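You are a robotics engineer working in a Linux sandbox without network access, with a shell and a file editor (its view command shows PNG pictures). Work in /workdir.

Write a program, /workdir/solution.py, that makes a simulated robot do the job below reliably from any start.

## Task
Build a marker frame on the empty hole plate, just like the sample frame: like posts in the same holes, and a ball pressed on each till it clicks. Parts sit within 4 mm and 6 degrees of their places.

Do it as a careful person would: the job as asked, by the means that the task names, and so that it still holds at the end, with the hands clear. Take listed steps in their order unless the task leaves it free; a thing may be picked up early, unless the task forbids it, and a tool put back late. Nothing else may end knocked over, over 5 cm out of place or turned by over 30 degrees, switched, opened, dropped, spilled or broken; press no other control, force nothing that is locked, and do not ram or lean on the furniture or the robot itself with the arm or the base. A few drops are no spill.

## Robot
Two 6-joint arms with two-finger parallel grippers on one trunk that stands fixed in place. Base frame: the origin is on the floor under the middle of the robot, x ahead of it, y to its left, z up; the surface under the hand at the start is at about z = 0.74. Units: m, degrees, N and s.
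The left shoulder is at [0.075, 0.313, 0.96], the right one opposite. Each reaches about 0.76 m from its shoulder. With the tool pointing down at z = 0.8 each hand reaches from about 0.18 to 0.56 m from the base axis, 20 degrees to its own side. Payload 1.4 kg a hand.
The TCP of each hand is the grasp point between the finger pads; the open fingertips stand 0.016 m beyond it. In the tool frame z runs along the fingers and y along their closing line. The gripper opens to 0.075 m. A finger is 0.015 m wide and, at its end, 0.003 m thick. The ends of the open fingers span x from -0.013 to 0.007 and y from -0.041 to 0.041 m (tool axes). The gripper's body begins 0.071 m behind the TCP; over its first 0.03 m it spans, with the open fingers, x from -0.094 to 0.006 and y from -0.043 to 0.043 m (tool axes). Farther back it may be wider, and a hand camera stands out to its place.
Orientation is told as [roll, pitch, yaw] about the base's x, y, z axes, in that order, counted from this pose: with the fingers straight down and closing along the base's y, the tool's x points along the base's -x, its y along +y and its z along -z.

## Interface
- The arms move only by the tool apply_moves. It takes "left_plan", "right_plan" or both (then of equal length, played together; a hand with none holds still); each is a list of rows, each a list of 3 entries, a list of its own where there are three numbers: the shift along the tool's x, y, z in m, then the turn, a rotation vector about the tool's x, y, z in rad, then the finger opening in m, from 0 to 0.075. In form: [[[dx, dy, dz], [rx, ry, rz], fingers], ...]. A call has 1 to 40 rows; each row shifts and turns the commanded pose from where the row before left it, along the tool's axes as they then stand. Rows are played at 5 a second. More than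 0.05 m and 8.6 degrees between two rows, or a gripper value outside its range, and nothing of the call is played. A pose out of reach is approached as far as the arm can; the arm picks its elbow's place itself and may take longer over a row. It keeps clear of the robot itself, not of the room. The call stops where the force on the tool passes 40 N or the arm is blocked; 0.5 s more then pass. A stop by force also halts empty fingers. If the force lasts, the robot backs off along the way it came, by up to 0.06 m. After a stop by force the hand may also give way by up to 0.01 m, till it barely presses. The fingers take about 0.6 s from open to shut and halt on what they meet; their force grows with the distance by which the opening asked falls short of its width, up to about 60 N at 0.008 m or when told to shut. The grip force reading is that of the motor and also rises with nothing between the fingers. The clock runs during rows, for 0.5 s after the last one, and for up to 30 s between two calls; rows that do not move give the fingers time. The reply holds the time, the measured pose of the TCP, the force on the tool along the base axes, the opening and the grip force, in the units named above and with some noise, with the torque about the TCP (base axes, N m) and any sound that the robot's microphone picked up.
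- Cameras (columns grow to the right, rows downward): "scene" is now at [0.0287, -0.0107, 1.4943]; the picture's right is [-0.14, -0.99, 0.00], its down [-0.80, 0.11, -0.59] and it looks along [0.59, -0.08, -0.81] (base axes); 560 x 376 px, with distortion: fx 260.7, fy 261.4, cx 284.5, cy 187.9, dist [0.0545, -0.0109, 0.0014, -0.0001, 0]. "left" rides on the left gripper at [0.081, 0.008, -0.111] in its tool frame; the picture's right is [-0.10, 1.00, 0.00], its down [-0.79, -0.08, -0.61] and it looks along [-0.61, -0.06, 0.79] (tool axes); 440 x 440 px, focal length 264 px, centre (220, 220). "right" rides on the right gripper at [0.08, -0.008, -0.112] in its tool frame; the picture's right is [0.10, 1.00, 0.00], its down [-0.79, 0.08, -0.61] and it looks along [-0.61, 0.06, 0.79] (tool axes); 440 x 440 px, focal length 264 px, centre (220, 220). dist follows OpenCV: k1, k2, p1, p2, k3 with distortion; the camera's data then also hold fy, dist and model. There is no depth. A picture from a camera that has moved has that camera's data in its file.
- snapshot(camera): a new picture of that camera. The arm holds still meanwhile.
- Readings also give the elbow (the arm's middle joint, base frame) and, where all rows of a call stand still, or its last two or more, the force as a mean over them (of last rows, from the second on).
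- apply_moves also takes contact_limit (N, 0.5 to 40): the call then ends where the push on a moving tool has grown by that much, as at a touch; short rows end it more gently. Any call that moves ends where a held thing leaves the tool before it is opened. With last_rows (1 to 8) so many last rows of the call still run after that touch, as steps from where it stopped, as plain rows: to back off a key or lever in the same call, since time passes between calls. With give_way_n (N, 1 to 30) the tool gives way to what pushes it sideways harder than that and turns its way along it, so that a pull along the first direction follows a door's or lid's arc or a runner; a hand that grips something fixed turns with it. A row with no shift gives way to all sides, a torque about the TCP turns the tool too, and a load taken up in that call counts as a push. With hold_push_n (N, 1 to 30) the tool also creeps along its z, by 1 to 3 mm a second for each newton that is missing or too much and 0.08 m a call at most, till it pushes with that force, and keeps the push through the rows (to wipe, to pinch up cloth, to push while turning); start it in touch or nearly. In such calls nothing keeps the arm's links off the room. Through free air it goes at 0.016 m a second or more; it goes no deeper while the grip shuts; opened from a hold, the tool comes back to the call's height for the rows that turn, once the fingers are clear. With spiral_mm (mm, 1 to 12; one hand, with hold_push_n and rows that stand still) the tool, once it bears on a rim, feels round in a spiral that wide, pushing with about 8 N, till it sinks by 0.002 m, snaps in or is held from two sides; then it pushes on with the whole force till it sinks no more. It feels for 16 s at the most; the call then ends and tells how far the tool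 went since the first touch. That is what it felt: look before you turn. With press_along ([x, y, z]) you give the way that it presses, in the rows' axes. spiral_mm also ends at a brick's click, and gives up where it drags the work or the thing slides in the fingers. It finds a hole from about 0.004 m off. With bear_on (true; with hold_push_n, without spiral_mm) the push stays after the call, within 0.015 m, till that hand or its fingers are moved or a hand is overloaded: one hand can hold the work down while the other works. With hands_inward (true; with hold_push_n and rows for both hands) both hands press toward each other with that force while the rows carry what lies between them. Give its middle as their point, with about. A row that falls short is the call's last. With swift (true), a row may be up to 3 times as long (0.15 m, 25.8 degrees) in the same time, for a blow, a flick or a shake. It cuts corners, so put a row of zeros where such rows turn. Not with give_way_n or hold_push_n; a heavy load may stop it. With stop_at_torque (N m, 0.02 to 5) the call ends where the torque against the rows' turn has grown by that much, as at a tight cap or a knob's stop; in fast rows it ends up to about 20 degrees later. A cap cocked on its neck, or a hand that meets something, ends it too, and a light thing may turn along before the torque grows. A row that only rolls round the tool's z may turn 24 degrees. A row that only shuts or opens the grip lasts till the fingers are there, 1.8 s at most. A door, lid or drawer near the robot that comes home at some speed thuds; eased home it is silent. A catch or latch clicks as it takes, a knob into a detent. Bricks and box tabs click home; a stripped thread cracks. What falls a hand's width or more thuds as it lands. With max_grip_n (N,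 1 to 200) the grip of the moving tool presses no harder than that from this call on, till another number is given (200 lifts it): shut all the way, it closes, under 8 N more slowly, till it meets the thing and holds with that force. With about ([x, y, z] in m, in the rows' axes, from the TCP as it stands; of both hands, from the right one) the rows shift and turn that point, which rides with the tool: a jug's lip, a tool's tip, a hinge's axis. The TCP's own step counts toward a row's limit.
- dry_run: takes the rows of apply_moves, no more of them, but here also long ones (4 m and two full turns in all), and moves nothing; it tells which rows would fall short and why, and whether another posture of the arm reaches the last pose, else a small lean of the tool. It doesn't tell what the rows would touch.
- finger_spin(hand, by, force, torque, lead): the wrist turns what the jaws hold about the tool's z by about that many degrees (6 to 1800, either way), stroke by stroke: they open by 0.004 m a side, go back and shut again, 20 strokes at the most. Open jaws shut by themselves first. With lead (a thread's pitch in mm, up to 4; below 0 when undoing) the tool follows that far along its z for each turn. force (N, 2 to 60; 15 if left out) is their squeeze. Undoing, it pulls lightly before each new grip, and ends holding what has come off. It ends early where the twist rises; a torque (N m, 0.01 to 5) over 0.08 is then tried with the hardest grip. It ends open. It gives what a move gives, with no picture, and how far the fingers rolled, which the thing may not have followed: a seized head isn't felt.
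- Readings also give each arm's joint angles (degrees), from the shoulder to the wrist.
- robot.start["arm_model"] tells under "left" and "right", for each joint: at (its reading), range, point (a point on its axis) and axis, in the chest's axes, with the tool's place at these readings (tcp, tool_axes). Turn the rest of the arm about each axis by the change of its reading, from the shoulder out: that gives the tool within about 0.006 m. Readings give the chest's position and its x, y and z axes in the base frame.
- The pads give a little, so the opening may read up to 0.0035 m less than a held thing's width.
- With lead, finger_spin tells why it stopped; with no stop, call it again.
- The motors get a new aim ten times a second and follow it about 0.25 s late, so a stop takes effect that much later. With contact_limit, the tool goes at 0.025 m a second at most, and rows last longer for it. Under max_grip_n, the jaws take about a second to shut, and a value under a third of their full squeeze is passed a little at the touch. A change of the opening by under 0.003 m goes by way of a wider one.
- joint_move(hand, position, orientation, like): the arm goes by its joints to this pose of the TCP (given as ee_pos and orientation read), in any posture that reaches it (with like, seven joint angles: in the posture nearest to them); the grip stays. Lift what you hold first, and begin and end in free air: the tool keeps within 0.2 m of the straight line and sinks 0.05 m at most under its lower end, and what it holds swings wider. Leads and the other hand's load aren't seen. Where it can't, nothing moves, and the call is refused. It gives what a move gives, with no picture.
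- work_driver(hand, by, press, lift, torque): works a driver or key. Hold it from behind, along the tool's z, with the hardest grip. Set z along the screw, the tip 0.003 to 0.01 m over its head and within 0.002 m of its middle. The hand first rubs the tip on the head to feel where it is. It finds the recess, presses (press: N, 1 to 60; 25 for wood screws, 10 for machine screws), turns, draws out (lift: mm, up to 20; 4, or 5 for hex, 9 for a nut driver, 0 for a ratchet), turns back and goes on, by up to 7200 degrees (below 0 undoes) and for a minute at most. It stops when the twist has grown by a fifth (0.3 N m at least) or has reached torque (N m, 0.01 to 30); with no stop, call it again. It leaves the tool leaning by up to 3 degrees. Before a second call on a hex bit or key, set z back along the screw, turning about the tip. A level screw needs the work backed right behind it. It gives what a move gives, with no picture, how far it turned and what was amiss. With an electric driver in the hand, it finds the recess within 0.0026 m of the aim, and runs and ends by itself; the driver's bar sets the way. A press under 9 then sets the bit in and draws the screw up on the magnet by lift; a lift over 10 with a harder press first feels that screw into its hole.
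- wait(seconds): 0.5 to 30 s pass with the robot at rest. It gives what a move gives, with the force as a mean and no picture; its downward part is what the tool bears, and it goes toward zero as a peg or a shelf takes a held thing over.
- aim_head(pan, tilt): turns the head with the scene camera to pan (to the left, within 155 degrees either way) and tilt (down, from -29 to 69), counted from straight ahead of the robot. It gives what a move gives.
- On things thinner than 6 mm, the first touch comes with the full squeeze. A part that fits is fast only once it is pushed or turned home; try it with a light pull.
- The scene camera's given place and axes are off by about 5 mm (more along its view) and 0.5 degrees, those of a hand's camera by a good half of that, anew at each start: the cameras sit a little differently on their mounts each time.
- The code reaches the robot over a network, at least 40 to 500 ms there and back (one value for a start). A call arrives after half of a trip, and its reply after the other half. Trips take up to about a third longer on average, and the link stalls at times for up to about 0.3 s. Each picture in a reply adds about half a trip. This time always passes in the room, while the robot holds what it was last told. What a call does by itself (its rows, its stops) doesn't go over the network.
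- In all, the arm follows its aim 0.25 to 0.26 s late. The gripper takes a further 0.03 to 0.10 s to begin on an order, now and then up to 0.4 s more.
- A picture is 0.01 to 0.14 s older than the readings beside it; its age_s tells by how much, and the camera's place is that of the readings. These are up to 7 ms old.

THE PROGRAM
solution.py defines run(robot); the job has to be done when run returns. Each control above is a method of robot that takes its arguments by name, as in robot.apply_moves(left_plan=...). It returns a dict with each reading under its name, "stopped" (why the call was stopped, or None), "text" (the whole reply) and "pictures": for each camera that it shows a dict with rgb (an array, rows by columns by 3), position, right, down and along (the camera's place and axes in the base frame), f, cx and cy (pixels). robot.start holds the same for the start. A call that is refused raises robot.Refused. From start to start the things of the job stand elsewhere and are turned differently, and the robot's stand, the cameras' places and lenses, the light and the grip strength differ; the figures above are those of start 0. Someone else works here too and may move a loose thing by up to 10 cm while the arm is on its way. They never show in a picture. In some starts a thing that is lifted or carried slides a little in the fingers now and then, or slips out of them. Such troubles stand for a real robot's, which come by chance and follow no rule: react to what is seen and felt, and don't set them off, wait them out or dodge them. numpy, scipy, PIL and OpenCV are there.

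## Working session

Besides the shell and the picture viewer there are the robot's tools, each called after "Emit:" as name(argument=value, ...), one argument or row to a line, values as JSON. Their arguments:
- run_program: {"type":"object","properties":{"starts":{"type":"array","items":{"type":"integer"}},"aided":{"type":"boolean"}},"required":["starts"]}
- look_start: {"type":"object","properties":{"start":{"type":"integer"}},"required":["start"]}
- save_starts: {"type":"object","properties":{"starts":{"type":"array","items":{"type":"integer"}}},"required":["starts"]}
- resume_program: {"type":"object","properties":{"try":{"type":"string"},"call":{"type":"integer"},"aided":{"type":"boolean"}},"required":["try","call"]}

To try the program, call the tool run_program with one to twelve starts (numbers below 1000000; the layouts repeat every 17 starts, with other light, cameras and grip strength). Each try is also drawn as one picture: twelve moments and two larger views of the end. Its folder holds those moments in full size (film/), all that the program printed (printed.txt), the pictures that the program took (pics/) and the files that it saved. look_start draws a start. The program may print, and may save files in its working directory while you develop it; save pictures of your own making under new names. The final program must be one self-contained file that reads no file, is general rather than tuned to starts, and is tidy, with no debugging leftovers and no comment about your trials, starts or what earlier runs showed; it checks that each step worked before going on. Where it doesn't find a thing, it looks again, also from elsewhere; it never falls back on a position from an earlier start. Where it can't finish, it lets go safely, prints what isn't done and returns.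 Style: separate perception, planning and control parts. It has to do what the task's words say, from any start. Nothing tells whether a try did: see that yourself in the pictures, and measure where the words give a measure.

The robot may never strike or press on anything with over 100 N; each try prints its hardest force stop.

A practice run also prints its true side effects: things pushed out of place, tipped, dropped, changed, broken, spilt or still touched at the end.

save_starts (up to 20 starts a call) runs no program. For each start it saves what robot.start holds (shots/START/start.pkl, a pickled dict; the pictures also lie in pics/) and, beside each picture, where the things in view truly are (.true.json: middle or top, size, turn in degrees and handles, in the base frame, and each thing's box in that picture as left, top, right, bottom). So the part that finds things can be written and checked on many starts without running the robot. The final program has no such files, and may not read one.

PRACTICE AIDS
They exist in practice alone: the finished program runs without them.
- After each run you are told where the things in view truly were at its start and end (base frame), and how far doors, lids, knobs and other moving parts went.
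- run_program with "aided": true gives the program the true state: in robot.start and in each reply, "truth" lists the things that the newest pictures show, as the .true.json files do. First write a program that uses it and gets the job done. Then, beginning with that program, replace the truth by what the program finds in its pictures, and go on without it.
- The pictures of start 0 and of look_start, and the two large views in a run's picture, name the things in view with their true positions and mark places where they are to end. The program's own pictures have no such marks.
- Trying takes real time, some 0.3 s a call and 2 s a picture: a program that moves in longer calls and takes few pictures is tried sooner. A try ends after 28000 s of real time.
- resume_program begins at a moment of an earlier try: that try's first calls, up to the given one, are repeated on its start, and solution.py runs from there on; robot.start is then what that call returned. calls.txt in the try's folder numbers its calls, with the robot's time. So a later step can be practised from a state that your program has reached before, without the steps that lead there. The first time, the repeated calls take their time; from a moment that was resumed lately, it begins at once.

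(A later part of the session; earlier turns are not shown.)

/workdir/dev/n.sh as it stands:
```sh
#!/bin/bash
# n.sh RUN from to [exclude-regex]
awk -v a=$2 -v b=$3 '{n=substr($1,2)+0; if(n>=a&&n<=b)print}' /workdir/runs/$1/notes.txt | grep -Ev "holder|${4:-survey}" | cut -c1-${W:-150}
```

Emit:
run_program(
  starts=[18,20,21,23,24,27,32,31],
  aided=true,
)

```text
start 18: the program ran to its end; ended at 1043 s after 500 calls; force stops 0; side effects: none; picture: runs/021_start18/film.png
truly, at the start (base frame, m): hole plate middle [0.435, -0.064, 0.75], turned 37.0 degrees; short post middle [0.339, 0.226, 0.765], turned -83.0 degrees; short post middle [0.695, 0.077, 0.765], turned 48.0 degrees; medium post middle [0.499, 0.182, 0.779], turned -79.0 degrees; medium post middle [0.54, 0.232, 0.779], turned -79.0 degrees; long post middle [0.555, 0.15, 0.788], turned -79.0 degrees; long post middle [0.548, 0.191, 0.788], turned -79.0 degrees; marker ball middle [0.409, -0.234, 0.756], turned 143.0 degrees; marker ball middle [0.614, 0.007, 0.756], turned 144.0 degrees; marker ball middle [0.642, -0.282, 0.756], turned -94.0 degrees; marker ball middle [0.427, -0.373, 0.756], turned 178.0 degrees; marker ball middle [0.483, -0.352, 0.768], turned 137.0 degrees; marker ball middle [0.52, -0.195, 0.755], turned 61.0 degrees; ball holder middle [0.509, -0.293, 0.748], turned -96.0 degrees; post holder middle [0.523, 0.186, 0.75], turned -79.0 degrees
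truly, at the end (base frame, m): hole plate middle [0.435, -0.064, 0.75], turned 37.0 degrees; short post middle [0.406, -0.144, 0.77], turned -93.0 degrees; short post middle [0.526, -0.054, 0.77], turned 7.0 degrees; medium post middle [0.416, -0.074, 0.779], turned -149.0 degrees; medium post middle [0.466, 0.026, 0.779], turned -49.0 degrees; long post middle [0.346, -0.064, 0.788], turned -90.0 degrees; long post middle [0.426, -0.004, 0.788], turned -70.0 degrees; marker ball middle [0.416, -0.074, 0.82], turned 173.0 degrees; marker ball middle [0.526, -0.054, 0.802], turned 134.0 degrees; marker ball middle [0.466, 0.026, 0.82], turned -35.0 degrees; marker ball middle [0.406, -0.144, 0.802], turned -141.0 degrees; marker ball middle [0.426, -0.004, 0.838], turned 177.0 degrees; marker ball middle [0.346, -0.064, 0.838], turned -126.0 degrees; ball holder middle [0.509, -0.293, 0.748], turned -96.0 degrees; post holder middle [0.523, 0.187, 0.75], turned -79.0 degrees
[366] !! the ball is not where it was
[376] !! the ball is not where it was
[422] !! the ball is not where it was
[500] !! The frame is complete.

start 20: the program ran to its end; ended at 1066 s after 462 calls; force stops 0; side effects: none; picture: runs/021_start20/film.png
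truly, at the start (base frame, m): hole plate middle [0.406, -0.125, 0.75], turned -14.0 degrees; short post middle [0.559, -0.111, 0.765], turned -168.0 degrees; short post middle [0.573, 0.086, 0.765], turned 152.0 degrees; medium post middle [0.406, 0.101, 0.779], turned -98.0 degrees; medium post middle [0.461, 0.136, 0.779], turned -98.0 degrees; long post middle [0.449, 0.052, 0.788], turned -98.0 degrees; long post middle [0.455, 0.094, 0.788], turned -98.0 degrees; marker ball middle [0.636, -0.067, 0.756], turned 159.0 degrees; marker ball middle [0.454, -0.274, 0.756], turned 67.0 degrees; marker ball middle [0.433, -0.402, 0.756], turned 163.0 degrees; marker ball middle [0.603, -0.013, 0.756], turned 148.0 degrees; marker ball middle [0.666, -0.185, 0.751], turned -1.0 degrees; ball holder middle [0.579, -0.33, 0.748], turned -80.0 degrees; post holder middle [0.431, 0.098, 0.75], turned -98.0 degrees
truly, at the end (base frame, m): hole plate middle [0.406, -0.125, 0.75], turned -14.0 degrees; short post middle [0.472, -0.188, 0.77], turned -158.0 degrees; short post middle [0.326, -0.153, 0.77], turned 122.0 degrees; medium post middle [0.495, -0.091, 0.779], turned -89.0 degrees; medium post middle [0.386, -0.116, 0.779], turned -118.0 degrees; long post middle [0.35, -0.055, 0.788], turned -78.0 degrees; long post middle [0.447, -0.079, 0.788], turned -80.0 degrees; marker ball middle [0.447, -0.079, 0.838], turned 148.0 degrees; marker ball middle [0.495, -0.091, 0.82], turned 133.0 degrees; marker ball middle [0.386, -0.116, 0.82], turned 87.0 degrees; marker ball middle [0.472, -0.188, 0.802], turned -167.0 degrees; marker ball middle [0.326, -0.153, 0.802], turned 118.0 degrees; marker ball middle [0.35, -0.056, 0.838], turned -44.0 degrees; ball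 holder middle [0.579, -0.33, 0.748], turned -80.0 degrees; post holder middle [0.439, 0.104, 0.75], turned -97.0 degrees
[309] !! the ball is not where it was
[462] !! The frame is complete.

start 21: the program ran to its end; ended at 867 s after 477 calls; force stops 0; side effects: none; picture: runs/021_start21/film.png
truly, at the start (base frame, m): hole plate middle [0.658, 0.059, 0.75], turned 95.0 degrees; short post middle [0.578, 0.273, 0.765], turned 83.0 degrees; short post middle [0.539, 0.285, 0.765], turned 159.0 degrees; medium post middle [0.425, 0.261, 0.779], turned -77.0 degrees; medium post middle [0.464, 0.314, 0.779], turned -77.0 degrees; long post middle [0.483, 0.232, 0.788], turned -77.0 degrees; long post middle [0.474, 0.273, 0.788], turned -77.0 degrees; marker ball middle [0.459, -0.132, 0.768], turned 74.0 degrees; marker ball middle [0.583, -0.235, 0.756], turned -31.0 degrees; marker ball middle [0.465, -0.004, 0.756], turned 177.0 degrees; marker ball middle [0.686, -0.18, 0.756], turned 92.0 degrees; marker ball middle [0.482, -0.224, 0.756], turned -28.0 degrees; marker ball middle [0.512, -0.267, 0.756], turned 97.0 degrees; post holder middle [0.449, 0.267, 0.75], turned -77.0 degrees
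truly, at the end (base frame, m): hole plate middle [0.637, 0.054, 0.75], turned 90.0 degrees; short post middle [0.682, 0.133, 0.77], turned 93.0 degrees; short post middle [0.683, -0.017, 0.77], turned -163.0 degrees; medium post middle [0.633, 0.033, 0.779], turned -95.0 degrees; medium post middle [0.582, 0.132, 0.779], turned -36.0 degrees; long post middle [0.583, 0.082, 0.788], turned -89.0 degrees; long post middle [0.583, -0.018, 0.788], turned -78.0 degrees; marker ball middle [0.683, -0.017, 0.802], turned 104.0 degrees; marker ball middle [0.633, 0.033, 0.82], turned -11.0 degrees; marker ball middle [0.582, 0.132, 0.82], turned -172.0 degrees; marker ball middle [0.583, 0.082, 0.838], turned 113.0 degrees; marker ball middle [0.683, 0.133, 0.802], turned 2.0 degrees; marker ball middle [0.583, -0.018, 0.838], turned 86.0 degrees; post holder middle [0.449, 0.267, 0.75], turned -77.0 degrees; ball holder middle [0.503, -0.122, 0.748], turned -85.0 degrees
[477] !! The frame is complete.

start 23: the program ran to its end; ended at 861 s after 436 calls; force stops 0; side effects: none; picture: runs/021_start23/film.png
truly, at the start (base frame, m): hole plate middle [0.555, 0.048, 0.75], turned -95.0 degrees; short post middle [0.62, 0.238, 0.765], turned 6.0 degrees; short post middle [0.408, 0.008, 0.765], turned 49.0 degrees; medium post middle [0.472, 0.288, 0.779], turned -74.0 degrees; medium post middle [0.508, 0.342, 0.779], turned -74.0 degrees; long post middle [0.532, 0.261, 0.788], turned -74.0 degrees; long post middle [0.52, 0.301, 0.788], turned -74.0 degrees; marker ball middle [0.43, 0.166, 0.756], turned 20.0 degrees; marker ball middle [0.487, -0.288, 0.756], turned 118.0 degrees; marker ball middle [0.555, -0.268, 0.756], turned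 105.0 degrees; marker ball middle [0.401, 0.066, 0.756], turned -26.0 degrees; marker ball middle [0.538, -0.133, 0.768], turned 93.0 degrees; marker ball middle [0.622, -0.127, 0.756], turned -178.0 degrees; post holder middle [0.496, 0.294, 0.75], turned -74.0 degrees; ball holder middle [0.525, -0.19, 0.748], turned -90.0 degrees
truly, at the end (base frame, m): hole plate middle [0.555, 0.048, 0.75], turned -95.0 degrees; short post middle [0.502, -0.027, 0.77], turned -15.0 degrees; short post middle [0.515, 0.122, 0.77], turned 68.0 degrees; medium post middle [0.561, 0.068, 0.779], turned -94.0 degrees; medium post middle [0.602, -0.036, 0.779], turned -83.0 degrees; long post middle [0.615, 0.114, 0.788], turned -94.0 degrees; long post middle [0.606, 0.014, 0.788], turned -81.0 degrees; marker ball middle [0.561, 0.068, 0.82], turned 22.0 degrees; marker ball middle [0.602, -0.036, 0.82], turned 148.0 degrees; marker ball middle [0.502, -0.027, 0.802], turned 54.0 degrees; marker ball middle [0.515, 0.123, 0.802], turned -16.0 degrees; marker ball middle [0.615, 0.114, 0.838], turned 114.0 degrees; marker ball middle [0.606, 0.014, 0.838], turned -148.0 degrees; post holder middle [0.496, 0.294, 0.75], turned -74.0 degrees; ball holder middle [0.525, -0.19, 0.748], turned -90.0 degrees
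[436] !! The frame is complete.

start 24: the program ran to its end; ended at 786 s after 406 calls; force stops 0; side effects: none; picture: runs/021_start24/film.png
truly, at the start (base frame, m): hole plate middle [0.431, 0.03, 0.75], turned -178.0 degrees; short post middle [0.405, 0.277, 0.765], turned 18.0 degrees; short post middle [0.447, 0.299, 0.765], turned -92.0 degrees; medium post middle [0.524, 0.222, 0.779], turned -115.0 degrees; medium post middle [0.587, 0.24, 0.779], turned -115.0 degrees; long post middle [0.552, 0.163, 0.788], turned -115.0 degrees; long post middle [0.569, 0.202, 0.788], turned -115.0 degrees; marker ball middle [0.487, -0.056, 0.752], turned 81.0 degrees; marker ball middle [0.525, -0.106, 0.756], turned 104.0 degrees; marker ball middle [0.586, -0.145, 0.756], turned 75.0 degrees; marker ball middle [0.618, -0.288, 0.756], turned 50.0 degrees; marker ball middle [0.636, -0.232, 0.756], turned -62.0 degrees; marker ball middle [0.346, -0.119, 0.756], turned -1.0 degrees; ball holder middle [0.419, -0.14, 0.748], turned -81.0 degrees
truly, at the end (base frame, m): hole plate middle [0.431, 0.03, 0.75], turned -178.0 degrees; short post middle [0.5, 0.079, 0.77], turned -1.0 degrees; short post middle [0.35, 0.073, 0.77], turned -122.0 degrees; medium post middle [0.353, -0.026, 0.779], turned -145.0 degrees; medium post middle [0.452, 0.027, 0.779], turned -144.0 degrees; long post middle [0.503, -0.021, 0.788], turned -174.0 degrees; long post middle [0.403, -0.025, 0.788], turned -174.0 degrees; marker ball middle [0.487, -0.056, 0.752], turned 81.0 degrees; marker ball middle [0.354, -0.026, 0.82], turned 114.0 degrees; marker ball middle [0.452, 0.027, 0.82], turned 95.0 degrees; marker ball middle [0.403, -0.025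, 0.838], turned 82.0 degrees; marker ball middle [0.504, -0.021, 0.838], turned -42.0 degrees; marker ball middle [0.35, 0.073, 0.802], turned 74.0 degrees; ball holder middle [0.419, -0.14, 0.748], turned -81.0 degrees; post holder middle [0.546, 0.212, 0.75], turned -114.0 degrees
[267] !! the ball is not where it was
[386] !! the ball is not where it was
[406] !! Not done: ball at A1.

start 27: the program ran to its end; ended at 799 s after 468 calls; force stops 2, the hardest at 40 N; side effects: none; picture: runs/021_start27/film.png
truly, at the start (base frame, m): hole plate middle [0.485, 0.077, 0.75], turned 93.0 degrees; short post middle [0.591, 0.25, 0.765], turned -140.0 degrees; medium post middle [0.428, 0.311, 0.779], turned -121.0 degrees; medium post middle [0.493, 0.321, 0.779], turned -121.0 degrees; long post middle [0.449, 0.249, 0.788], turned -121.0 degrees; long post middle [0.471, 0.285, 0.788], turned -121.0 degrees; marker ball middle [0.499, -0.127, 0.768], turned 91.0 degrees; marker ball middle [0.623, -0.119, 0.756], turned -11.0 degrees; marker ball middle [0.5, -0.223, 0.756], turned 48.0 degrees; marker ball middle [0.606, 0.0, 0.756], turned 112.0 degrees; marker ball middle [0.42, -0.167, 0.756], turned 131.0 degrees; marker ball middle [0.651, -0.205, 0.751], turned -143.0 degrees; post holder middle [0.45, 0.298, 0.75], turned -121.0 degrees
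truly, at the end (base frame, m): hole plate middle [0.485, 0.077, 0.75], turned 93.0 degrees; short post middle [0.527, 0.159, 0.77], turned -70.0 degrees; short post middle [0.534, 0.008, 0.77], turned -130.0 degrees; medium post middle [0.482, 0.056, 0.779], turned -140.0 degrees; medium post middle [0.427, 0.154, 0.779], turned -171.0 degrees; long post middle [0.434, 0.004, 0.788], turned -151.0 degrees; long post middle [0.429, 0.104, 0.788], turned -170.0 degrees; marker ball middle [0.527, 0.158, 0.802], turned -102.0 degrees; marker ball middle [0.427, 0.154, 0.82], turned 19.0 degrees; marker ball middle [0.434, 0.004, 0.838], turned 9.0 degrees; marker ball middle [0.534, 0.008, 0.802], turned 132.0 degrees; marker ball middle [0.482, 0.056, 0.82], turned 150.0 degrees; marker ball middle [0.429, 0.104, 0.838], turned -58.0 degrees; post holder middle [0.45, 0.298, 0.75], turned -121.0 degrees; ball holder middle [0.514, -0.137, 0.748], turned -82.0 degrees
[468] !! The frame is complete.

start 32: the program ran to its end; ended at 965 s after 503 calls; force stops 0; side effects: none; picture: runs/021_start32/film.png
truly, at the start (base frame, m): hole plate middle [0.494, 0.068, 0.75], turned 31.0 degrees; short post middle [0.521, 0.367, 0.765], turned -33.0 degrees; short post middle [0.349, 0.298, 0.765], turned -138.0 degrees; medium post middle [0.464, 0.277, 0.779], turned -90.0 degrees; medium post middle [0.514, 0.319, 0.779], turned -90.0 degrees; long post middle [0.514, 0.235, 0.788], turned -90.0 degrees; long post middle [0.514, 0.277, 0.788], turned -90.0 degrees; marker ball middle [0.642, -0.109, 0.756], turned 10.0 degrees; marker ball middle [0.592, -0.248, 0.756], turned 68.0 degrees; marker ball middle [0.644, -0.166, 0.756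], turned -92.0 degrees; marker ball middle [0.402, -0.145, 0.756], turned 133.0 degrees; marker ball middle [0.614, -0.086, 0.754], turned -94.0 degrees; marker ball middle [0.461, -0.096, 0.756], turned 130.0 degrees; post holder middle [0.489, 0.277, 0.75], turned -90.0 degrees
truly, at the end (base frame, m): hole plate middle [0.494, 0.068, 0.75], turned 31.0 degrees; short post middle [0.457, -0.008, 0.77], turned -143.0 degrees; short post middle [0.586, 0.069, 0.77], turned -126.0 degrees; medium post middle [0.534, 0.154, 0.779], turned -109.0 degrees; medium post middle [0.474, 0.06, 0.779], turned -119.0 degrees; long post middle [0.405, 0.078, 0.788], turned -81.0 degrees; long post middle [0.491, 0.129, 0.788], turned -69.0 degrees; marker ball middle [0.474, 0.06, 0.82], turned 50.0 degrees; marker ball middle [0.405, 0.078, 0.838], turned 109.0 degrees; marker ball middle [0.586, 0.069, 0.802], turned -82.0 degrees; marker ball middle [0.534, 0.154, 0.82], turned 173.0 degrees; marker ball middle [0.492, 0.129, 0.838], turned 6.0 degrees; marker ball middle [0.457, -0.009, 0.802], turned 137.0 degrees; post holder middle [0.49, 0.277, 0.75], turned -90.0 degrees; ball holder middle [0.525, -0.14, 0.748], turned -90.0 degrees
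[344] !! the ball is not where it was
[439] !! the fingers missed the ball
[503] !! The frame is complete.

start 31: the program ran to its end; ended at 964 s after 483 calls; force stops 0; side effects: none; picture: runs/021_start31/film.png
truly, at the start (base frame, m): hole plate middle [0.553, -0.088, 0.75], turned -89.0 degrees; short post middle [0.748, 0.136, 0.765], turned 39.0 degrees; short post middle [0.376, 0.035, 0.765], turned 125.0 degrees; medium post middle [0.513, 0.169, 0.779], turned -74.0 degrees; medium post middle [0.55, 0.223, 0.779], turned -74.0 degrees; long post middle [0.573, 0.142, 0.788], turned -74.0 degrees; long post middle [0.561, 0.183, 0.788], turned -74.0 degrees; marker ball middle [0.403, -0.073, 0.756], turned -21.0 degrees; marker ball middle [0.422, -0.374, 0.756], turned -91.0 degrees; marker ball middle [0.583, -0.415, 0.756], turned -109.0 degrees; marker ball middle [0.644, -0.28, 0.756], turned 44.0 degrees; marker ball middle [0.418, -0.2, 0.756], turned 81.0 degrees; marker ball middle [0.528, -0.238, 0.756], turned -170.0 degrees; ball holder middle [0.572, -0.31, 0.748], turned -104.0 degrees; post holder middle [0.537, 0.176, 0.75], turned -74.0 degrees
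truly, at the end (base frame, m): hole plate middle [0.553, -0.088, 0.75], turned -89.0 degrees; short post middle [0.506, -0.019, 0.77], turned 10.0 degrees; short post middle [0.509, -0.169, 0.77], turned 96.0 degrees; medium post middle [0.609, -0.166, 0.779], turned -115.0 degrees; medium post middle [0.557, -0.067, 0.779], turned -94.0 degrees; long post middle [0.608, -0.116, 0.788], turned -103.0 degrees; long post middle [0.606, -0.016, 0.788], turned -83.0 degrees; marker ball middle [0.557, -0.067, 0.82], turned -30.0 degrees; marker ball middle [0.606, -0.016, 0.838], turned -41.0 degrees; marker ball middle [0.609, -0.166, 0.82], turned -92.0 degrees; marker ball middle [0.608, -0.116, 0.838], turned 103.0 degrees; marker ball middle [0.506, -0.018, 0.802], turned 102.0 degrees; marker ball middle [0.509, -0.168, 0.802], turned -131.0 degrees; ball holder middle [0.572, -0.31, 0.748], turned -104.0 degrees; post holder middle [0.535, 0.174, 0.75], turned -75.0 degrees
[392] !! the ball at A3 has gone past its place
[483] !! The frame is complete.
```

```bash
cd /workdir; ls runs | tail -9; for s in 18 20 21 23 24 27 31 32; do echo "== $s"; grep -E "MOVE|SET DOWN|!!|SEARCH|STOPPED|OFF|CREEP|WIDE" runs/021_start$s/notes.txt | grep -v "True None" | cut -c1-170; done
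```

```text
020_start0
021_start18
021_start20
021_start21
021_start23
021_start24
021_start27
021_start31
021_start32
== 18
[326]l STOPPED stopped in row 5 (left hand): the arm was blocked; the commanded pose is now the measured one t: 643.5 left_ee_pos: [0.5204, -0.056, 0.8176] left_orientati
[366] !! the ball is not where it was
[376] !! the ball is not where it was
[384] MOVE -1 b@[ 512.3 -192.2  752. ]ax[-0.08  0.5  -0.86] ball at A3 137.70 48.72 False None 
[395]r SET DOWN b@[340. 140. 752.]ax[0.49 0.87 0.04] 22.27 
[405] MOVE 1 b@[340. 140. 752.]ax[0.49 0.87 0.04] ball at A3 48.85 17.10 False None 
[411]l SET DOWN b@[360. 240. 760.] 0.44 
[422] !! the ball is not where it was
[435] MOVE -1 b@[284.  196.3 752. ]ax[-0.25 -0.92  0.29] ball at A3 -22.02 25.25 False None 
[453]r SET DOWN b@[ 340. -240.  760.] 0.42 
[500] !! The frame is complete.
== 20
[292] MOVE -1 b@[ 665.  -183.2  752. ]ax[-0.83 -0.48  0.29] ball at A3 -28.00 28.73 False None 
[298]r SET DOWN b@[ 340. -260.  760.] 0.44 
[309] !! the ball is not where it was
[386] MOVE -1 b@[ 277.2 -223.9  752. ]ax[-0.74  0.61  0.29] ball at A3 -106.03 41.25 False None 
[392]r SET DOWN b@[300. 120. 752.]ax[-0.51  0.82  0.25] 24.85 
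[401] MOVE 1 b@[300. 120. 752.]ax[-0.51  0.82  0.25] ball at A3 -33.47 17.62 False None 
[414]l SET DOWN b@[360. 280. 760.] 0.99 
[462] !! The frame is complete.
== 21
[39]r OFF [ 0.08 -1.13  0.41 -0.56  0.07  0.07] 
[53] MOVE 1 m@[423.5 267.  760. ] medium post at B2 42.00 3.66 True [-0.04 -0.02  0.  ] 
[101] PLATE MOVED [15.48 15.23  0.  ] -5.11 
[117]l CREEP [-0.    0.26 -0.57 -0.64 -0.36 -0.01] 
[121]l CREEP [ 0.04 -0.29  0.97 -1.6   0.21 -0.  ] 
[302]l STOPPED stopped in row 5 (left hand): the arm was blocked; the commanded pose is now the measured one t: 526.7 left_ee_pos: [0.6795, -0.0216, 0.8279] left_orientat
[304]l STOPPED stopped in row 7 (left hand): the arm was blocked; the commanded pose is now the measured one t: 530.4 left_ee_pos: [0.6779, -0.0207, 0.8241] left_orientat
[324] WIDE REFIT 0.78 [-0.26  0.03 -0.49] 11.12 
[335]r STOPPED stopped in row 5 (right hand): the arm was blocked; the commanded pose is now the measured one t: 586.0 left_ee_pos: [0.2695, 0.3969, 0.9584] left_orientat
[380]r CREEP [-0.05  1.43 -0.77  0.3  -0.   -0.03] 
[389]r STOPPED stopped in row 4 (right hand): the arm was blocked; the commanded pose is now the measured one t: 689.2 left_ee_pos: [0.2686, 0.3954, 0.958] left_orientati
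[392]r STOPPED stopped in row 5 (right hand): the arm was blocked; the commanded pose is now the measured one t: 693.1 left_ee_pos: [0.2686, 0.3954, 0.958] left_orientati
[431]l CREEP [ 0.02  0.15 -0.51 -2.31 -0.96  0.05] 
[457]l STOPPED stopped in row 5 (left hand): the arm was blocked; the commanded pose is now the measured one t: 812.1 left_ee_pos: [0.6767, 0.132, 0.8214] left_orientatio
[477] !! The frame is complete.
== 23
[96]l CREEP [ 0.03  0.01  0.57 -2.12  0.34 -0.  ] 
[241]r STOPPED stopped in row 5 (right hand): the arm was blocked; the commanded pose is now the measured one t: 485.2 left_ee_pos: [0.2805, 0.3999, 0.9626] left_orientat
[315]r STOPPED stopped in row 5 (right hand): the arm was blocked; the commanded pose is now the measured one t: 614.5 left_ee_pos: [0.2785, 0.3965, 0.9598] left_orientat
[336]l CREEP [-0.07 -0.02 -0.71  0.01 -0.05 -0.04] 
[385]l STOPPED stopped in row 5 (left hand): the arm was blocked; the commanded pose is now the measured one t: 745.1 left_ee_pos: [0.6135, 0.113, 0.8512] left_orientatio
[436] !! The frame is complete.
== 24
[39]r OFF [-0.07 -1.09  0.41 -1.09 -0.18  0.01] 
[267] !! the ball is not where it was
[354] MOVE -1 b@[491.3 -60.6 752. ]ax[ 0.86 -0.42  0.29] ball at A1 65.46 60.33 False None 
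[359] SEARCH 
[386] !! the ball is not where it was
[406] !! Not done: ball at A1.
== 27
[245] MOVE -1 b@[ 655.6 -203.9  752. ]ax[-0.61  0.74  0.29] ball at D1 -27.85 32.27 False None 
[262]r CREEP [-0.12  0.67 -1.1   0.29 -0.19 -0.27] 
[267]r STOPPED stopped in row 5 (right hand): the force on the tool passed its limit at 40 N (the readings are from after the stop); the commanded pose is now the measure
[267]r CREEP [ 0.11  1.01 -0.83  0.11  0.1   0.05] 
[272]r SET DOWN b@[ 300. -120.  760.] 1.10 
[383]r STOPPED stopped in row 5 (right hand): the arm was blocked; the commanded pose is now the measured one t: 636.6 left_ee_pos: [0.2674, 0.3954, 0.9594] left_orientat
[391] MOVE -1 b@[375.4 -99.  752. ]ax[0.44 0.85 0.29] ball at D1 79.02 38.62 False None 
[399]r SET DOWN b@[ 300. -120.  752.]ax[0.19 0.94 0.29] 17.18 
[408] MOVE -1 b@[ 300. -120.  752.]ax[0.19 0.94 0.29] ball at D1 37.26 15.67 False None 
[415]r STOPPED stopped in row 4 (right hand): the force on the tool passed its limit at 40 N (the readings are from after the stop); the commanded pose is now the measure
[419]r SET DOWN b@[340. 200. 760.] 0.54 
[468] !! The frame is complete.
== 31
[164]r CREEP [-0.03  0.13 -0.49  0.11 -0.8  -0.01] 
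[212] SEARCH 
[237] MOVE 1 s@[741.2 129.9 755. ] short post at A1 57.00 20.45 False None 
[243]l SET DOWN s@[400.  20. 755.] 0.00 
[392] !! the ball at A3 has gone past its place
[397]r SET DOWN b@[ 420. -240.  760.] 1.13 
[483] !! The frame is complete.
== 32
[246]r STOPPED stopped in row 4 (right hand): the arm was blocked; the commanded pose is now the measured one t: 445.8 left_ee_pos: [0.2744, 0.3935, 0.9612] left_orientat
[283] WIDE REFIT 0.64 [ 5.36 -1.19 -6.56] 10.11 
[344] !! the ball is not where it was
[382] MOVE -1 b@[606.6 -88.  752. ]ax[0.96 0.04 0.29] ball at C3 118.01 51.26 False None 
[393]r SET DOWN b@[ 320. -160.  752.]ax[0.45 0.84 0.3 ] 18.39 
[402] MOVE -1 b@[ 320. -160.  752.]ax[0.45 0.84 0.3 ] ball at C3 36.78 15.65 False None 
[405]r OFF [-0.16  1.65  0.55 -0.65  0.01 -0.14] 
[411]r CREEP [-0.    0.24 -0.47  0.06  0.02 -0.02] 
[415]r CREEP [-0.15  0.53 -1.2   0.98  0.04 -0.03] 
[417]r CREEP [ 0.09  0.43 -0.95  0.9  -0.02 -0.  ] 
[419]r CREEP [ 0.03  0.34 -0.77  0.97  0.03 -0.01] 
[422]r CREEP [ 0.06  0.33 -0.69  1.   -0.01  0.01] 
[424]r CREEP [ 0.04  0.86 -1.9   1.91  0.02 -0.01] 
[426]r CREEP [ 0.15  0.41 -0.81  0.91  0.03 -0.01] 
[428]r CREEP [ 0.14  0.86 -1.77  1.42 -0.03 -0.  ] 
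[431]r CREEP [ 0.32  0.79 -1.44  0.87 -0.03  0.03] 
[433]r CREEP [ 0.62  3.91 -0.82  0.46  0.06 -0.02] 
[435]r CREEP [ 0.2   0.58 -0.95  1.04  0.39  0.31] 
[437]r CREEP [ 0.26  0.72 -1.1   1.11  0.56  0.61] 
[439] !! the fingers missed the ball
[452] MOVE -1 b@[ 292.3 -194.   752. ]ax[0.36 0.89 0.29] ball at C3 34.00 24.51 False None 
[458]r SET DOWN b@[340. -20. 760.] 0.62 
[503] !! The frame is complete.
```

```bash
cd /workdir && W=260 dev/n.sh 021_start24 255 270 XXX; W=260 dev/n.sh 021_start24 345 406 "plate|inspect"; (python3 dev/harvest.py 021_start24 021_start18 > /tmp/h.txt 2>&1 &)
```

```text
[255]r dipped [-0.95 -0.78 -4.97]  F=[ 0. -0.  1.] w=22.6 
[256]r plate 8 [-0.39  0.13 -0.68] [-0.04  0.04  0.  ] 
[256] refit 0.78 
[256]r held [ 1.45 -0.01  0.76] size cue z 4.97 view 51.27 
[256] post 0.83 [0.18 0.02 0.01] 
[256]r gap [-1.41 -1.37  3.07]  F=[ 0. -0.  1.] w=22.6 
[257]r pushed 9 [-0.92 -1.72 -4.14]  F=[ 1.  1. 10.] w=22.6 
[258]r pushed 14 [-2.48 -3.11 -9.04]  F=[ 1.  1. 14.] w=22.6 snap
[258]       truth [('hole p', [0.431, 0.03, 0.75], 0), ('medium', [0.452, 0.027, 0.779], 0), ('marker', [0.452, 0.027, 0.82], 1)] thought [0.449, 0.0202, 0.8173] 
[265] survey 2 b@[ 638. -232.  760.] b@[ 621.5 -289.5  760. ] b@[ 348.5 -122.   760. ] b@[492. -58. 760.] 
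[265] MOVE -1 b@[ 348.5 -122.   760. ] ball at C3 10.00 0.45 True None 
[267] !! the ball is not where it was
[349] survey 2 b@[492. -58. 760.] 
[349] MOVE -1 b@[492. -58. 760.] ball at A1 39.00 8.10 True None 
[351] settle 755.79 -0.27 -3.79 margin -38.63 
[351] study 1.00 0.82 b@[491.3 -60.6 752. ]ax[ 0.86 -0.42  0.29] 
[354] survey 2 b@[491.3 -60.6 752. ]ax[ 0.86 -0.42  0.29] 
[354] MOVE -1 b@[491.3 -60.6 752. ]ax[ 0.86 -0.42  0.29] ball at A1 65.46 60.33 False None 
[356] settle 731.58 0 20.42 margin -75.40 
[356] study 0.95 0.81 b@[494.6 -68.9 731.6]ax[ 0.95 -0.14  0.29] 
[359] survey 2 b@[494.6 -68.9 731.6]ax[ 0.95 -0.14  0.29] 
[359] SEARCH 
[384] survey 2 b@[494.6 -68.9 731.6]ax[ 0.95 -0.14  0.29] b@[377.8  95.6 780. ] s@[770.5 109.  760. ] m@[ 709.2 -119.4  746.5]ax[0.31 0.95 0.  ] 
[384] MOVE 1 b@[377.8  95.6 780. ] ball at A1 15.00 3.85 True None 
[386] !! the ball is not where it was
[394] survey 2 b@[494.6 -68.9 731.6]ax[ 0.95 -0.14  0.29] s@[770.5 109.  760. ] m@[ 709.2 -119.4  746.5]ax[0.31 0.95 0.  ] 
[406] !! Not done: ball at A1.
```

```bash
cd /workdir && cat dev/tr.py dev/shot.py dev/aims.py; W=200 dev/n.sh 021_start27 238 300 "plate"; W=200 dev/n.sh 021_start27 388 430 "plate"
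```

```text
import sys;sys.path.insert(0,'/workdir/dev');import wrap,glob
L=wrap.load(sorted(glob.glob('/workdir/runs/'+sys.argv[1]))[0])
for n in map(int,sys.argv[2].split(',')):
    while not(isinstance(L[n][2],dict) and L[n][2].get('truth')):n-=1
    print(n,L[n][0])
    for t in L[n][2]['truth']:
        if len(sys.argv)<4 or any(a in t['name'] for a in sys.argv[3:]):print('  ',t['name'],t.get('centre') or t.get('top'),t.get('tilt'),t.get('yaw',t.get('turn')),t.get('size'))
"""shot.py RUN n,n,.. [scale] : the pictures taken at or before these calls, side by side"""
import sys;sys.path.insert(0,'/workdir/dev');import wrap,glob,cv2,numpy as np
L=wrap.load(sorted(glob.glob('/workdir/runs/'+sys.argv[1]))[0]);ims=[];sc=float(sys.argv[3]) if len(sys.argv)>3 else 1
for n in map(int,sys.argv[2].split(',')):
    while not(isinstance(L[n][2],dict) and L[n][0]=='snapshot'):n-=1
    p=wrap.unpack(L[n][2])['pictures'][L[n][1]['camera']]['rgb'][...,::-1]
    if p.shape[0]==440:p=p[::-1,::-1]
    p=cv2.resize(np.ascontiguousarray(p),None,fx=sc,fy=sc,interpolation=cv2.INTER_CUBIC);cv2.putText(p,str(n),(5,20),0,0.6,(0,0,255),2);ims.append(p)
h=max(i.shape[0] for i in ims);ims=[np.pad(i,((0,h-i.shape[0]),(0,0),(0,0))) for i in ims]
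cv2.imwrite('/workdir/dev/v/m.png',np.hstack(ims))
"""aims.py RUN hand from to: commanded joint angles (my IK) against those read"""
import sys;sys.path.insert(0,'/workdir/dev')
from rp import *
L=wrap.load(rundir(sys.argv[1]));h=sys.argv[2];a,b=map(int,sys.argv[3:5]);aim=None
np.set_printoptions(precision=1)
for n,(name,k,r) in enumerate(L[:b+1]):
    if isinstance(r,str):continue
    if name=='joint_move' and k['hand']==h:
        aim=Pose(Rotation.from_euler('xyz',k['orientation'],degrees=True).as_matrix()@TOOL_DOWN,np.array(k['position']));qs=[inverse(aim,SIDES[h])]
    elif name=='apply_moves' and h+'_plan' in k and aim is not None:
        qs=[]
        for s,w,_ in k[h+'_plan']: aim=aim@Pose(turn(w),np.array(s));qs.append(inverse(aim,SIDES[h]))
    else: continue
    if n>=a:
        q=np.delete(r[h+'_joint angles'],2);qs=np.array(qs)/DEG
        print(n,name[:5],'q',q[1:4],'aim-q',qs[-1,1:4]-q[1:4],'elbow aims',qs[-7:,2],'F',r[h+'_force'])
[238]r pushed 9 [-3.27 -4.   -9.23]  F=[ 0. -0.  9.] w=22.2 snap
[238]       truth [('hole p', [0.485, 0.077, 0.75], 0), ('medium', [0.427, 0.154, 0.779], 0), ('marker', [0.427, 0.154, 0.82], 1)] thought [0.4304, 0.1536, 0.8202] 
[245] survey 2 b@[ 655.6 -203.9  752. ]ax[-0.61  0.74  0.29] b@[613.5  -2.  760. ] b@[ 426. -172.  760.] b@[ 504.1 -133.2  772. ] b@[ 506. -228.  760.] 
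[245] MOVE -1 b@[ 655.6 -203.9  752. ]ax[-0.61  0.74  0.29] ball at D1 -27.85 32.27 False None 
[247] settle 755.99 -0.02 -3.99 margin -92.32 
[247] study 1.00 0.88 b@[ 655.  -205.3  752. ]ax[-0.71  0.64  0.29] 
[249]r at 0.88 b@[ 657.2 -207.6  752. ]ax[-0.71  0.64  0.29] [-2.78  1.61  0.77] 
[249]r steer [4.39 0.06 0.75] 
[250]r steer [ 4.24 -0.01  1.17] 
[251]r steer [4.49 0.12 0.82] 
[252]r steer [3.88 0.46 0.35] 
[254]r at 0.88 b@[ 657.2 -207.8  752. ]ax[-0.71  0.64  0.29] [-2.76  1.6   0.77] 
[254]r steer [3.97 0.49 0.43] 
[255]r steer [3.91 0.51 0.52] 
[256]r steer [4.4  0.24 1.44] 
[257]r steer [4.57 0.3  0.28] 
[259]r at 0.93 b@[ 656.3 -205.1  752. ]ax[-0.71  0.64  0.29] [-1.48  0.85  0.41] 
[259]r steer [ 5.04 -0.89 -0.08] 
[260]r steer [ 4.47 -0.45 -1.39] 
[261]r steer [ 4.51 -0.26  0.03] 
[262]r CREEP [-0.12  0.67 -1.1   0.29 -0.19 -0.27] 
[262]r steer [ 1.53  3.46 -0.81] 
[265]r at 0.93 b@[ 657.2 -206.8  752. ]ax[-0.71  0.64  0.29] [-2.66  1.51  0.72] 
[265]r steer [ 1.82 -0.28  1.22] 
[266]r steer [ 2.48 -0.37 -0.33] 
[267]r STOPPED stopped in row 5 (right hand): the force on the tool passed its limit at 40 N (the readings are from after the stop); the commanded pose is now the measured one t: 439.0 left_ee_pos: [0
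[267]r CREEP [ 0.11  1.01 -0.83  0.11  0.1   0.05] 
[267]r steer [-4.2   2.47  0.54] 
[269]r steer [0.67 2.46 0.26] 
[270] settle 753.80 -2.87 -1.80 margin -142.96 
[270]r gripping [1.76 0.45 8.56] [ 0.47  0.13 -0.87] 
[271]r gripped  F=[ 0. -0. -1.] w=22.7 
[272]r SET DOWN b@[ 300. -120.  760.] 1.10 
[274] refit 0.96 
[274]r held [-0.81 -0.15 -0.51] size cue z 4.32 view 10.68 
[275]r down [-1.43 -1.85 -0.18]  F=[-1. -2.  1.] w=22.7 
[281] survey 2 b@[ 300. -120.  760.] b@[613.5  -0.5 760. ] b@[ 370.5 -100.   760. ] b@[ 426. -172.  760.] b@[ 506. -228.  760.] 
[281] MOVE -1 b@[ 426. -172.  760.] ball at B2 30.00 1.78 True None 
[283] settle 758.00 2.61 2.00 margin 37.70 
[283] study 1.00 0.77 b@[ 424.8 -169.1  760. ] 
[285]r at 0.68 b@[ 425.5 -168.2  760. ] [-0.85 -0.39  0.44] 
[285]r steer [-0.5 -2.1  0.6] 
[286]r steer [-0.55 -0.52  0.96] 
[287]r at 0.70 b@[ 425.1 -168.   760. ] [-0.61 -0.28  0.31] 
[287]r steer [-0.36 -0.61  0.58] 
[287] settle 759.29 3.96 0.71 margin 99.93 
[287]r gripping [-1.9  -0.58  3.95] [-0.5   0.   -0.87] 
[288]r gripped  F=[-0.  0. -1.] w=22.5 
[291] refit 0.71 
[291]r held [-0.43 -0.11 -0.22] size cue z -1.67 view 58.26 
[291] post 1.00 [ 0.08 -0.16  0.  ] 
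[293] refit 0.77 
[293]r held [1.28 0.29 0.66] size cue z 1.66 view 57.89 
[293] post 1.00 [-0.18 -0.58 -0.  ] 
[293]r steer [ 8.59 -2.22  0.81] 
[294]r steer [ 8.96 -1.21 -0.24] 
[295]r steer [9.96 0.87 0.35] 
[296]r steer [ 9.87 -2.    0.74] 
[298] refit 0.75 
[298]r held [ 0.16 -0.1   0.09] size cue z 2.04 view 58.22 
[298] post 1.00 [-0.06 -0.46 -0.  ] 
[298]r steer [ 9.78 -0.77  0.45] 
[298]       truth [('hole p', [0.485, 0.077, 0.75], 0), ('medium', [0.482, 0.056, 0.779], 0), ('marker', [0.483, 0.057, 0.839], 0)] thought [0.4869, 0.0558, 0.8424] 
[299]r dipped [ 2.39  0.85 -6.08]  F=[0. 1. 3.] w=22.5 
[300] refit 0.77 
[300]r held [0.1  0.   0.05] size cue z 2.16 view 57.35 
[300] post 0.86 [ 1.29  0.56 -0.02] 
[300]r gap [-0.28  0.53  3.43]  F=[0. 1. 3.] w=22.5 
[391] survey 2 b@[375.4 -99.  752. ]ax[0.44 0.85 0.29] 
[391] MOVE -1 b@[375.4 -99.  752. ]ax[0.44 0.85 0.29] ball at D1 79.02 38.62 False None 
[393] settle 749.65 -3.55 2.35 margin -138.28 
[393] study 0.96 0.78 b@[375.2 -98.  752. ]ax[0.55 0.78 0.29] 
[395]r at 0.70 b@[376.1 -98.1 752. ]ax[0.54 0.79 0.29] [-0.11 -0.19  0.27] 
[395]r steer [ 0.2  -2.72  1.93] 
[396]r steer [ 0.49  1.1  -0.12] 
[397]r at 0.67 b@[376.2 -98.3 752. ]ax[0.56 0.77 0.29] [-0.09 -0.15  0.22] 
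[397]r steer [0.55 1.08 0.07] 
[397] settle 749.11 -3.32 2.89 margin -213.88 
[397]r gripping [2.83 0.45 8.73] [-0.98 -0.02 -0.19] 
[398]r gripped  F=[ 0. -1. -0.] w=22.2 
[399]r SET DOWN b@[ 300. -120.  752.]ax[0.19 0.94 0.29] 17.18 
[401] refit 0.65 
[401]r held [-0.68 -0.12 -0.31] size cue z -3.29 view 31.37 
[402]r down [-1.37 -1.49 -0.09]  F=[-0.  0.  5.] w=22.2 
[408] survey 2 b@[ 300. -120.  752.]ax[0.19 0.94 0.29] 
[408] MOVE -1 b@[ 300. -120.  752.]ax[0.19 0.94 0.29] ball at D1 37.26 15.67 False None 
[410] settle 741.55 0 10.45 margin -29.74 
[410] study 0.99 0.88 b@[ 297.6 -123.5  752. ]ax[0.18 0.94 0.29] 
[412]r at 0.79 b@[ 298.6 -122.5  752. ]ax[0.19 0.94 0.29] [0.   0.   0.02] 
[412]r steer [-3.28 -4.11  0.82] 
[413]r steer [ 4.25 -4.34  0.72] 
[414]r steer [4.13 1.05 0.22] 
[415]r STOPPED stopped in row 4 (right hand): the force on the tool passed its limit at 40 N (the readings are from after the stop); the commanded pose is now the measured one t: 694.4 left_ee_pos: [0
[415]r steer [0.73 1.12 0.82] 
[416]r at 0.79 b@[ 298.2 -123.   752. ]ax[0.19 0.94 0.29] [-0.   -0.   -0.01] 
[416]r steer [1.17 1.6  0.81] 
[416] settle 751.63 -3.99 0.37 margin -68.66 
[416]r gripping [3.28 0.17 9.25] [-0.61 -0.01 -0.79] 
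[418]r gripped  F=[ 0.  1. -0.] w=22.4 
[419]r SET DOWN b@[340. 200. 760.] 0.54 
[421] refit 0.79 
[421]r held [-0.07 -0.09 -0.02] size cue z 0.09 view 62.88 
[422]r down [-1.61 -4.12  0.22]  F=[-2. -2.  0.] w=22.4 
[428] survey 2 b@[340. 200. 760.] 
[428] MOVE 1 b@[340. 200. 760.] ball at D1 15.00 0.57 True None 
[430] settle 763.49 3.01 -3.49 margin 35.32 
[430] study 0.68 0.78 b@[335.  190.4 760. ] 
```

```bash
cd /workdir && W=200 dev/n.sh 021_start18 384 470 "plate|steer|refit"; W=200 dev/n.sh 021_start20 285 310 "plate"
```

```text
[384] survey 2 b@[ 512.3 -192.2  752. ]ax[-0.08  0.5  -0.86] 
[384] MOVE -1 b@[ 512.3 -192.2  752. ]ax[-0.08  0.5  -0.86] ball at A3 137.70 48.72 False None 
[386] settle 748.61 -3.06 3.39 margin -194.93 
[386] study 0.72 0.78 b@[ 511.7 -193.3  752. ]ax[-0.2   0.46 -0.87] 
[388]r at 0.66 b@[ 512.  -191.7  752. ]ax[-0.2   0.46 -0.87] [ 0.05 -0.07  0.22] 
[391]r at 0.66 b@[ 512.3 -192.2  752. ]ax[-0.2   0.46 -0.87] [ 0.02 -0.03  0.09] 
[393]r at 0.63 b@[ 512.4 -192.8  752. ]ax[-0.2   0.46 -0.87] [-0.01  0.02 -0.05] 
[393] settle 751.86 -4.00 0.14 margin -230.94 
[393]r gripping [ 1.57 -0.6   9.05] [-0.66  0.01  0.75] 
[394]r gripped  F=[-1. -1. -0.] w=22.6 
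[395]r SET DOWN b@[340. 140. 752.]ax[0.49 0.87 0.04] 22.27 
[398]r held [ 2.72 -0.27  1.56] size cue z -0.59 view 80.28 
[399]r down [1.1  0.37 1.01]  F=[-1. -0.  2.] w=22.5 
[405] survey 2 b@[340. 140. 752.]ax[0.49 0.87 0.04] 
[405] MOVE 1 b@[340. 140. 752.]ax[0.49 0.87 0.04] ball at A3 48.85 17.10 False None 
[407] settle 752.38 -3.99 -0.38 margin -36.54 
[407] study 0.90 0.89 b@[343.2 147.9 752. ]ax[0.45 0.84 0.29] 
[409]l at 0.90 b@[343.2 146.9 752. ]ax[0.44 0.85 0.29] [0.   0.02 0.14] 
[409] settle 753.41 -3.38 -1.41 margin -72.81 
[409]l gripping [2.27 1.31 9.43] [-0.56 -0.03 -0.83] 
[410]l gripped  F=[ 0. -0.  1.] w=21.9 
[411]l SET DOWN b@[360. 240. 760.] 0.44 
[413]l held [ 0.25 -0.52  0.09] size cue z 0.25 view 59.10 
[414]l down [-1.51 -1.56  0.45]  F=[-3.  0.  7.] w=21.9 
[420] survey 2 b@[360. 240. 760.] 
[420] MOVE 1 b@[360. 240. 760.] ball at A3 10.00 0.43 True None 
[422] !! the ball is not where it was
[430] survey 2 b@[281.5 196.  760. ] 
[430] MOVE 1 b@[281.5 196.  760. ] ball at A3 10.00 0.68 True None 
[432] settle 755.33 -0.88 -3.33 margin -62.80 
[432] study 0.56 0.82 b@[284.  196.3 752. ]ax[-0.25 -0.92  0.29] 
[435] survey 2 b@[284.  196.3 752. ]ax[-0.25 -0.92  0.29] 
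[435] MOVE -1 b@[284.  196.3 752. ]ax[-0.25 -0.92  0.29] ball at A3 -22.02 25.25 False None 
[437] settle 754.69 -1.71 -2.69 margin -104.77 
[437] study 0.90 0.85 b@[281.9 197.4 752. ]ax[-0.2  -0.94  0.29] 
[439]r at 0.93 b@[285.  206.8 752. ]ax[-0.2  -0.94  0.29] [ -1.8  -11.11   1.27] 
[444]r at 0.85 b@[282.6 203.8 752. ]ax[-0.2  -0.94  0.29] [-1.13 -7.74  1.31] 
[449]r at 0.95 b@[282.9 206.8 752. ]ax[-0.2  -0.94  0.29] [ -1.71 -11.05   1.41] 
[451]r at 0.85 b@[282.5 206.1 752. ]ax[-0.2  -0.94  0.29] [ -1.59 -10.34   1.43] 
[451] settle 753.42 -3.37 -1.42 margin -152.23 
[451]r gripping [ 2.55 -0.14  8.29] [ 0.39 -0.02 -0.92] 
[452]r gripped  F=[ 1. -0.  0.] w=22.4 
[453]r SET DOWN b@[ 340. -240.  760.] 0.42 
[456]r held [-0.24 -0.27 -0.12] size cue z 0.36 view 8.65 
[457]r down [-0.43  0.27  1.43]  F=[-1. -1.  3.] w=22.4 
[463] survey 2 b@[ 340. -240.  760.] 
[463] MOVE -1 b@[ 340. -240.  760.] ball at A3 10.00 0.43 True None 
[465] settle 757.93 2.52 2.07 margin 23.75 
[465] study 1.00 0.83 b@[ 340.4 -240.   760. ] 
[467]r at 0.67 b@[ 341.4 -239.8  760. ] [-0.42 -0.12  0.44] 
[469]r at 0.75 b@[ 340.6 -239.3  760. ] [-0.16 -0.05  0.18] 
[469] settle 761.65 3.78 -1.65 margin 57.61 
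[469]r gripping [ 0.23 -0.2   5.01] [-0.18  0.   -0.98] 
[470]r gripped  F=[-0.  0. -0.] w=22.5 
[287] survey 2 b@[638.5 -68.  760. ] b@[604.5 -14.  760. ] b@[ 660. -188.  760.] 
[287] MOVE -1 b@[ 660. -188.  760.] ball at A3 39.00 3.57 True None 
[289] settle 753.96 -2.67 -1.96 margin -29.70 
[289] study 1.00 0.97 b@[ 665.  -183.2  752. ]ax[-0.83 -0.48  0.29] 
[292] survey 2 b@[ 665.  -183.2  752. ]ax[-0.83 -0.48  0.29] b@[604.5 -15.5 760. ] b@[638.5 -68.  760. ] 
[292] MOVE -1 b@[ 665.  -183.2  752. ]ax[-0.83 -0.48  0.29] ball at A3 -28.00 28.73 False None 
[294] settle 752.72 -3.96 -0.72 margin -67.97 
[294] study 1.00 0.97 b@[ 664.5 -183.2  752. ]ax[-0.83 -0.48  0.29] 
[296]r at 0.78 b@[ 663.6 -184.2  752. ]ax[-0.83 -0.48  0.29] [ 1.37  0.89 -0.34] 
[296]r steer [ 0.27 -1.64  0.53] 
[296] settle 752.66 -3.96 -0.66 margin -122.62 
[296]r gripping [ 0.37 -1.03  8.94] [ 0.48  0.   -0.88] 
[297]r gripped  F=[ 2.  1. -0.] w=22.8 
[298]r SET DOWN b@[ 340. -260.  760.] 0.44 
[300] refit 0.92 
[300]r held [-1.11 -0.15 -0.73] size cue z 1.72 view 5.84 
[301]r down [-0.02  1.4   1.4 ]  F=[-0. -0.  2.] w=22.8 
[307] survey 2 b@[ 340. -260.  760.] b@[638. -68. 760.] b@[606.  -15.5 760. ] 
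[307] MOVE -1 b@[ 340. -260.  760.] ball at A1 10.00 0.43 True None 
[309] !! the ball is not where it was
```

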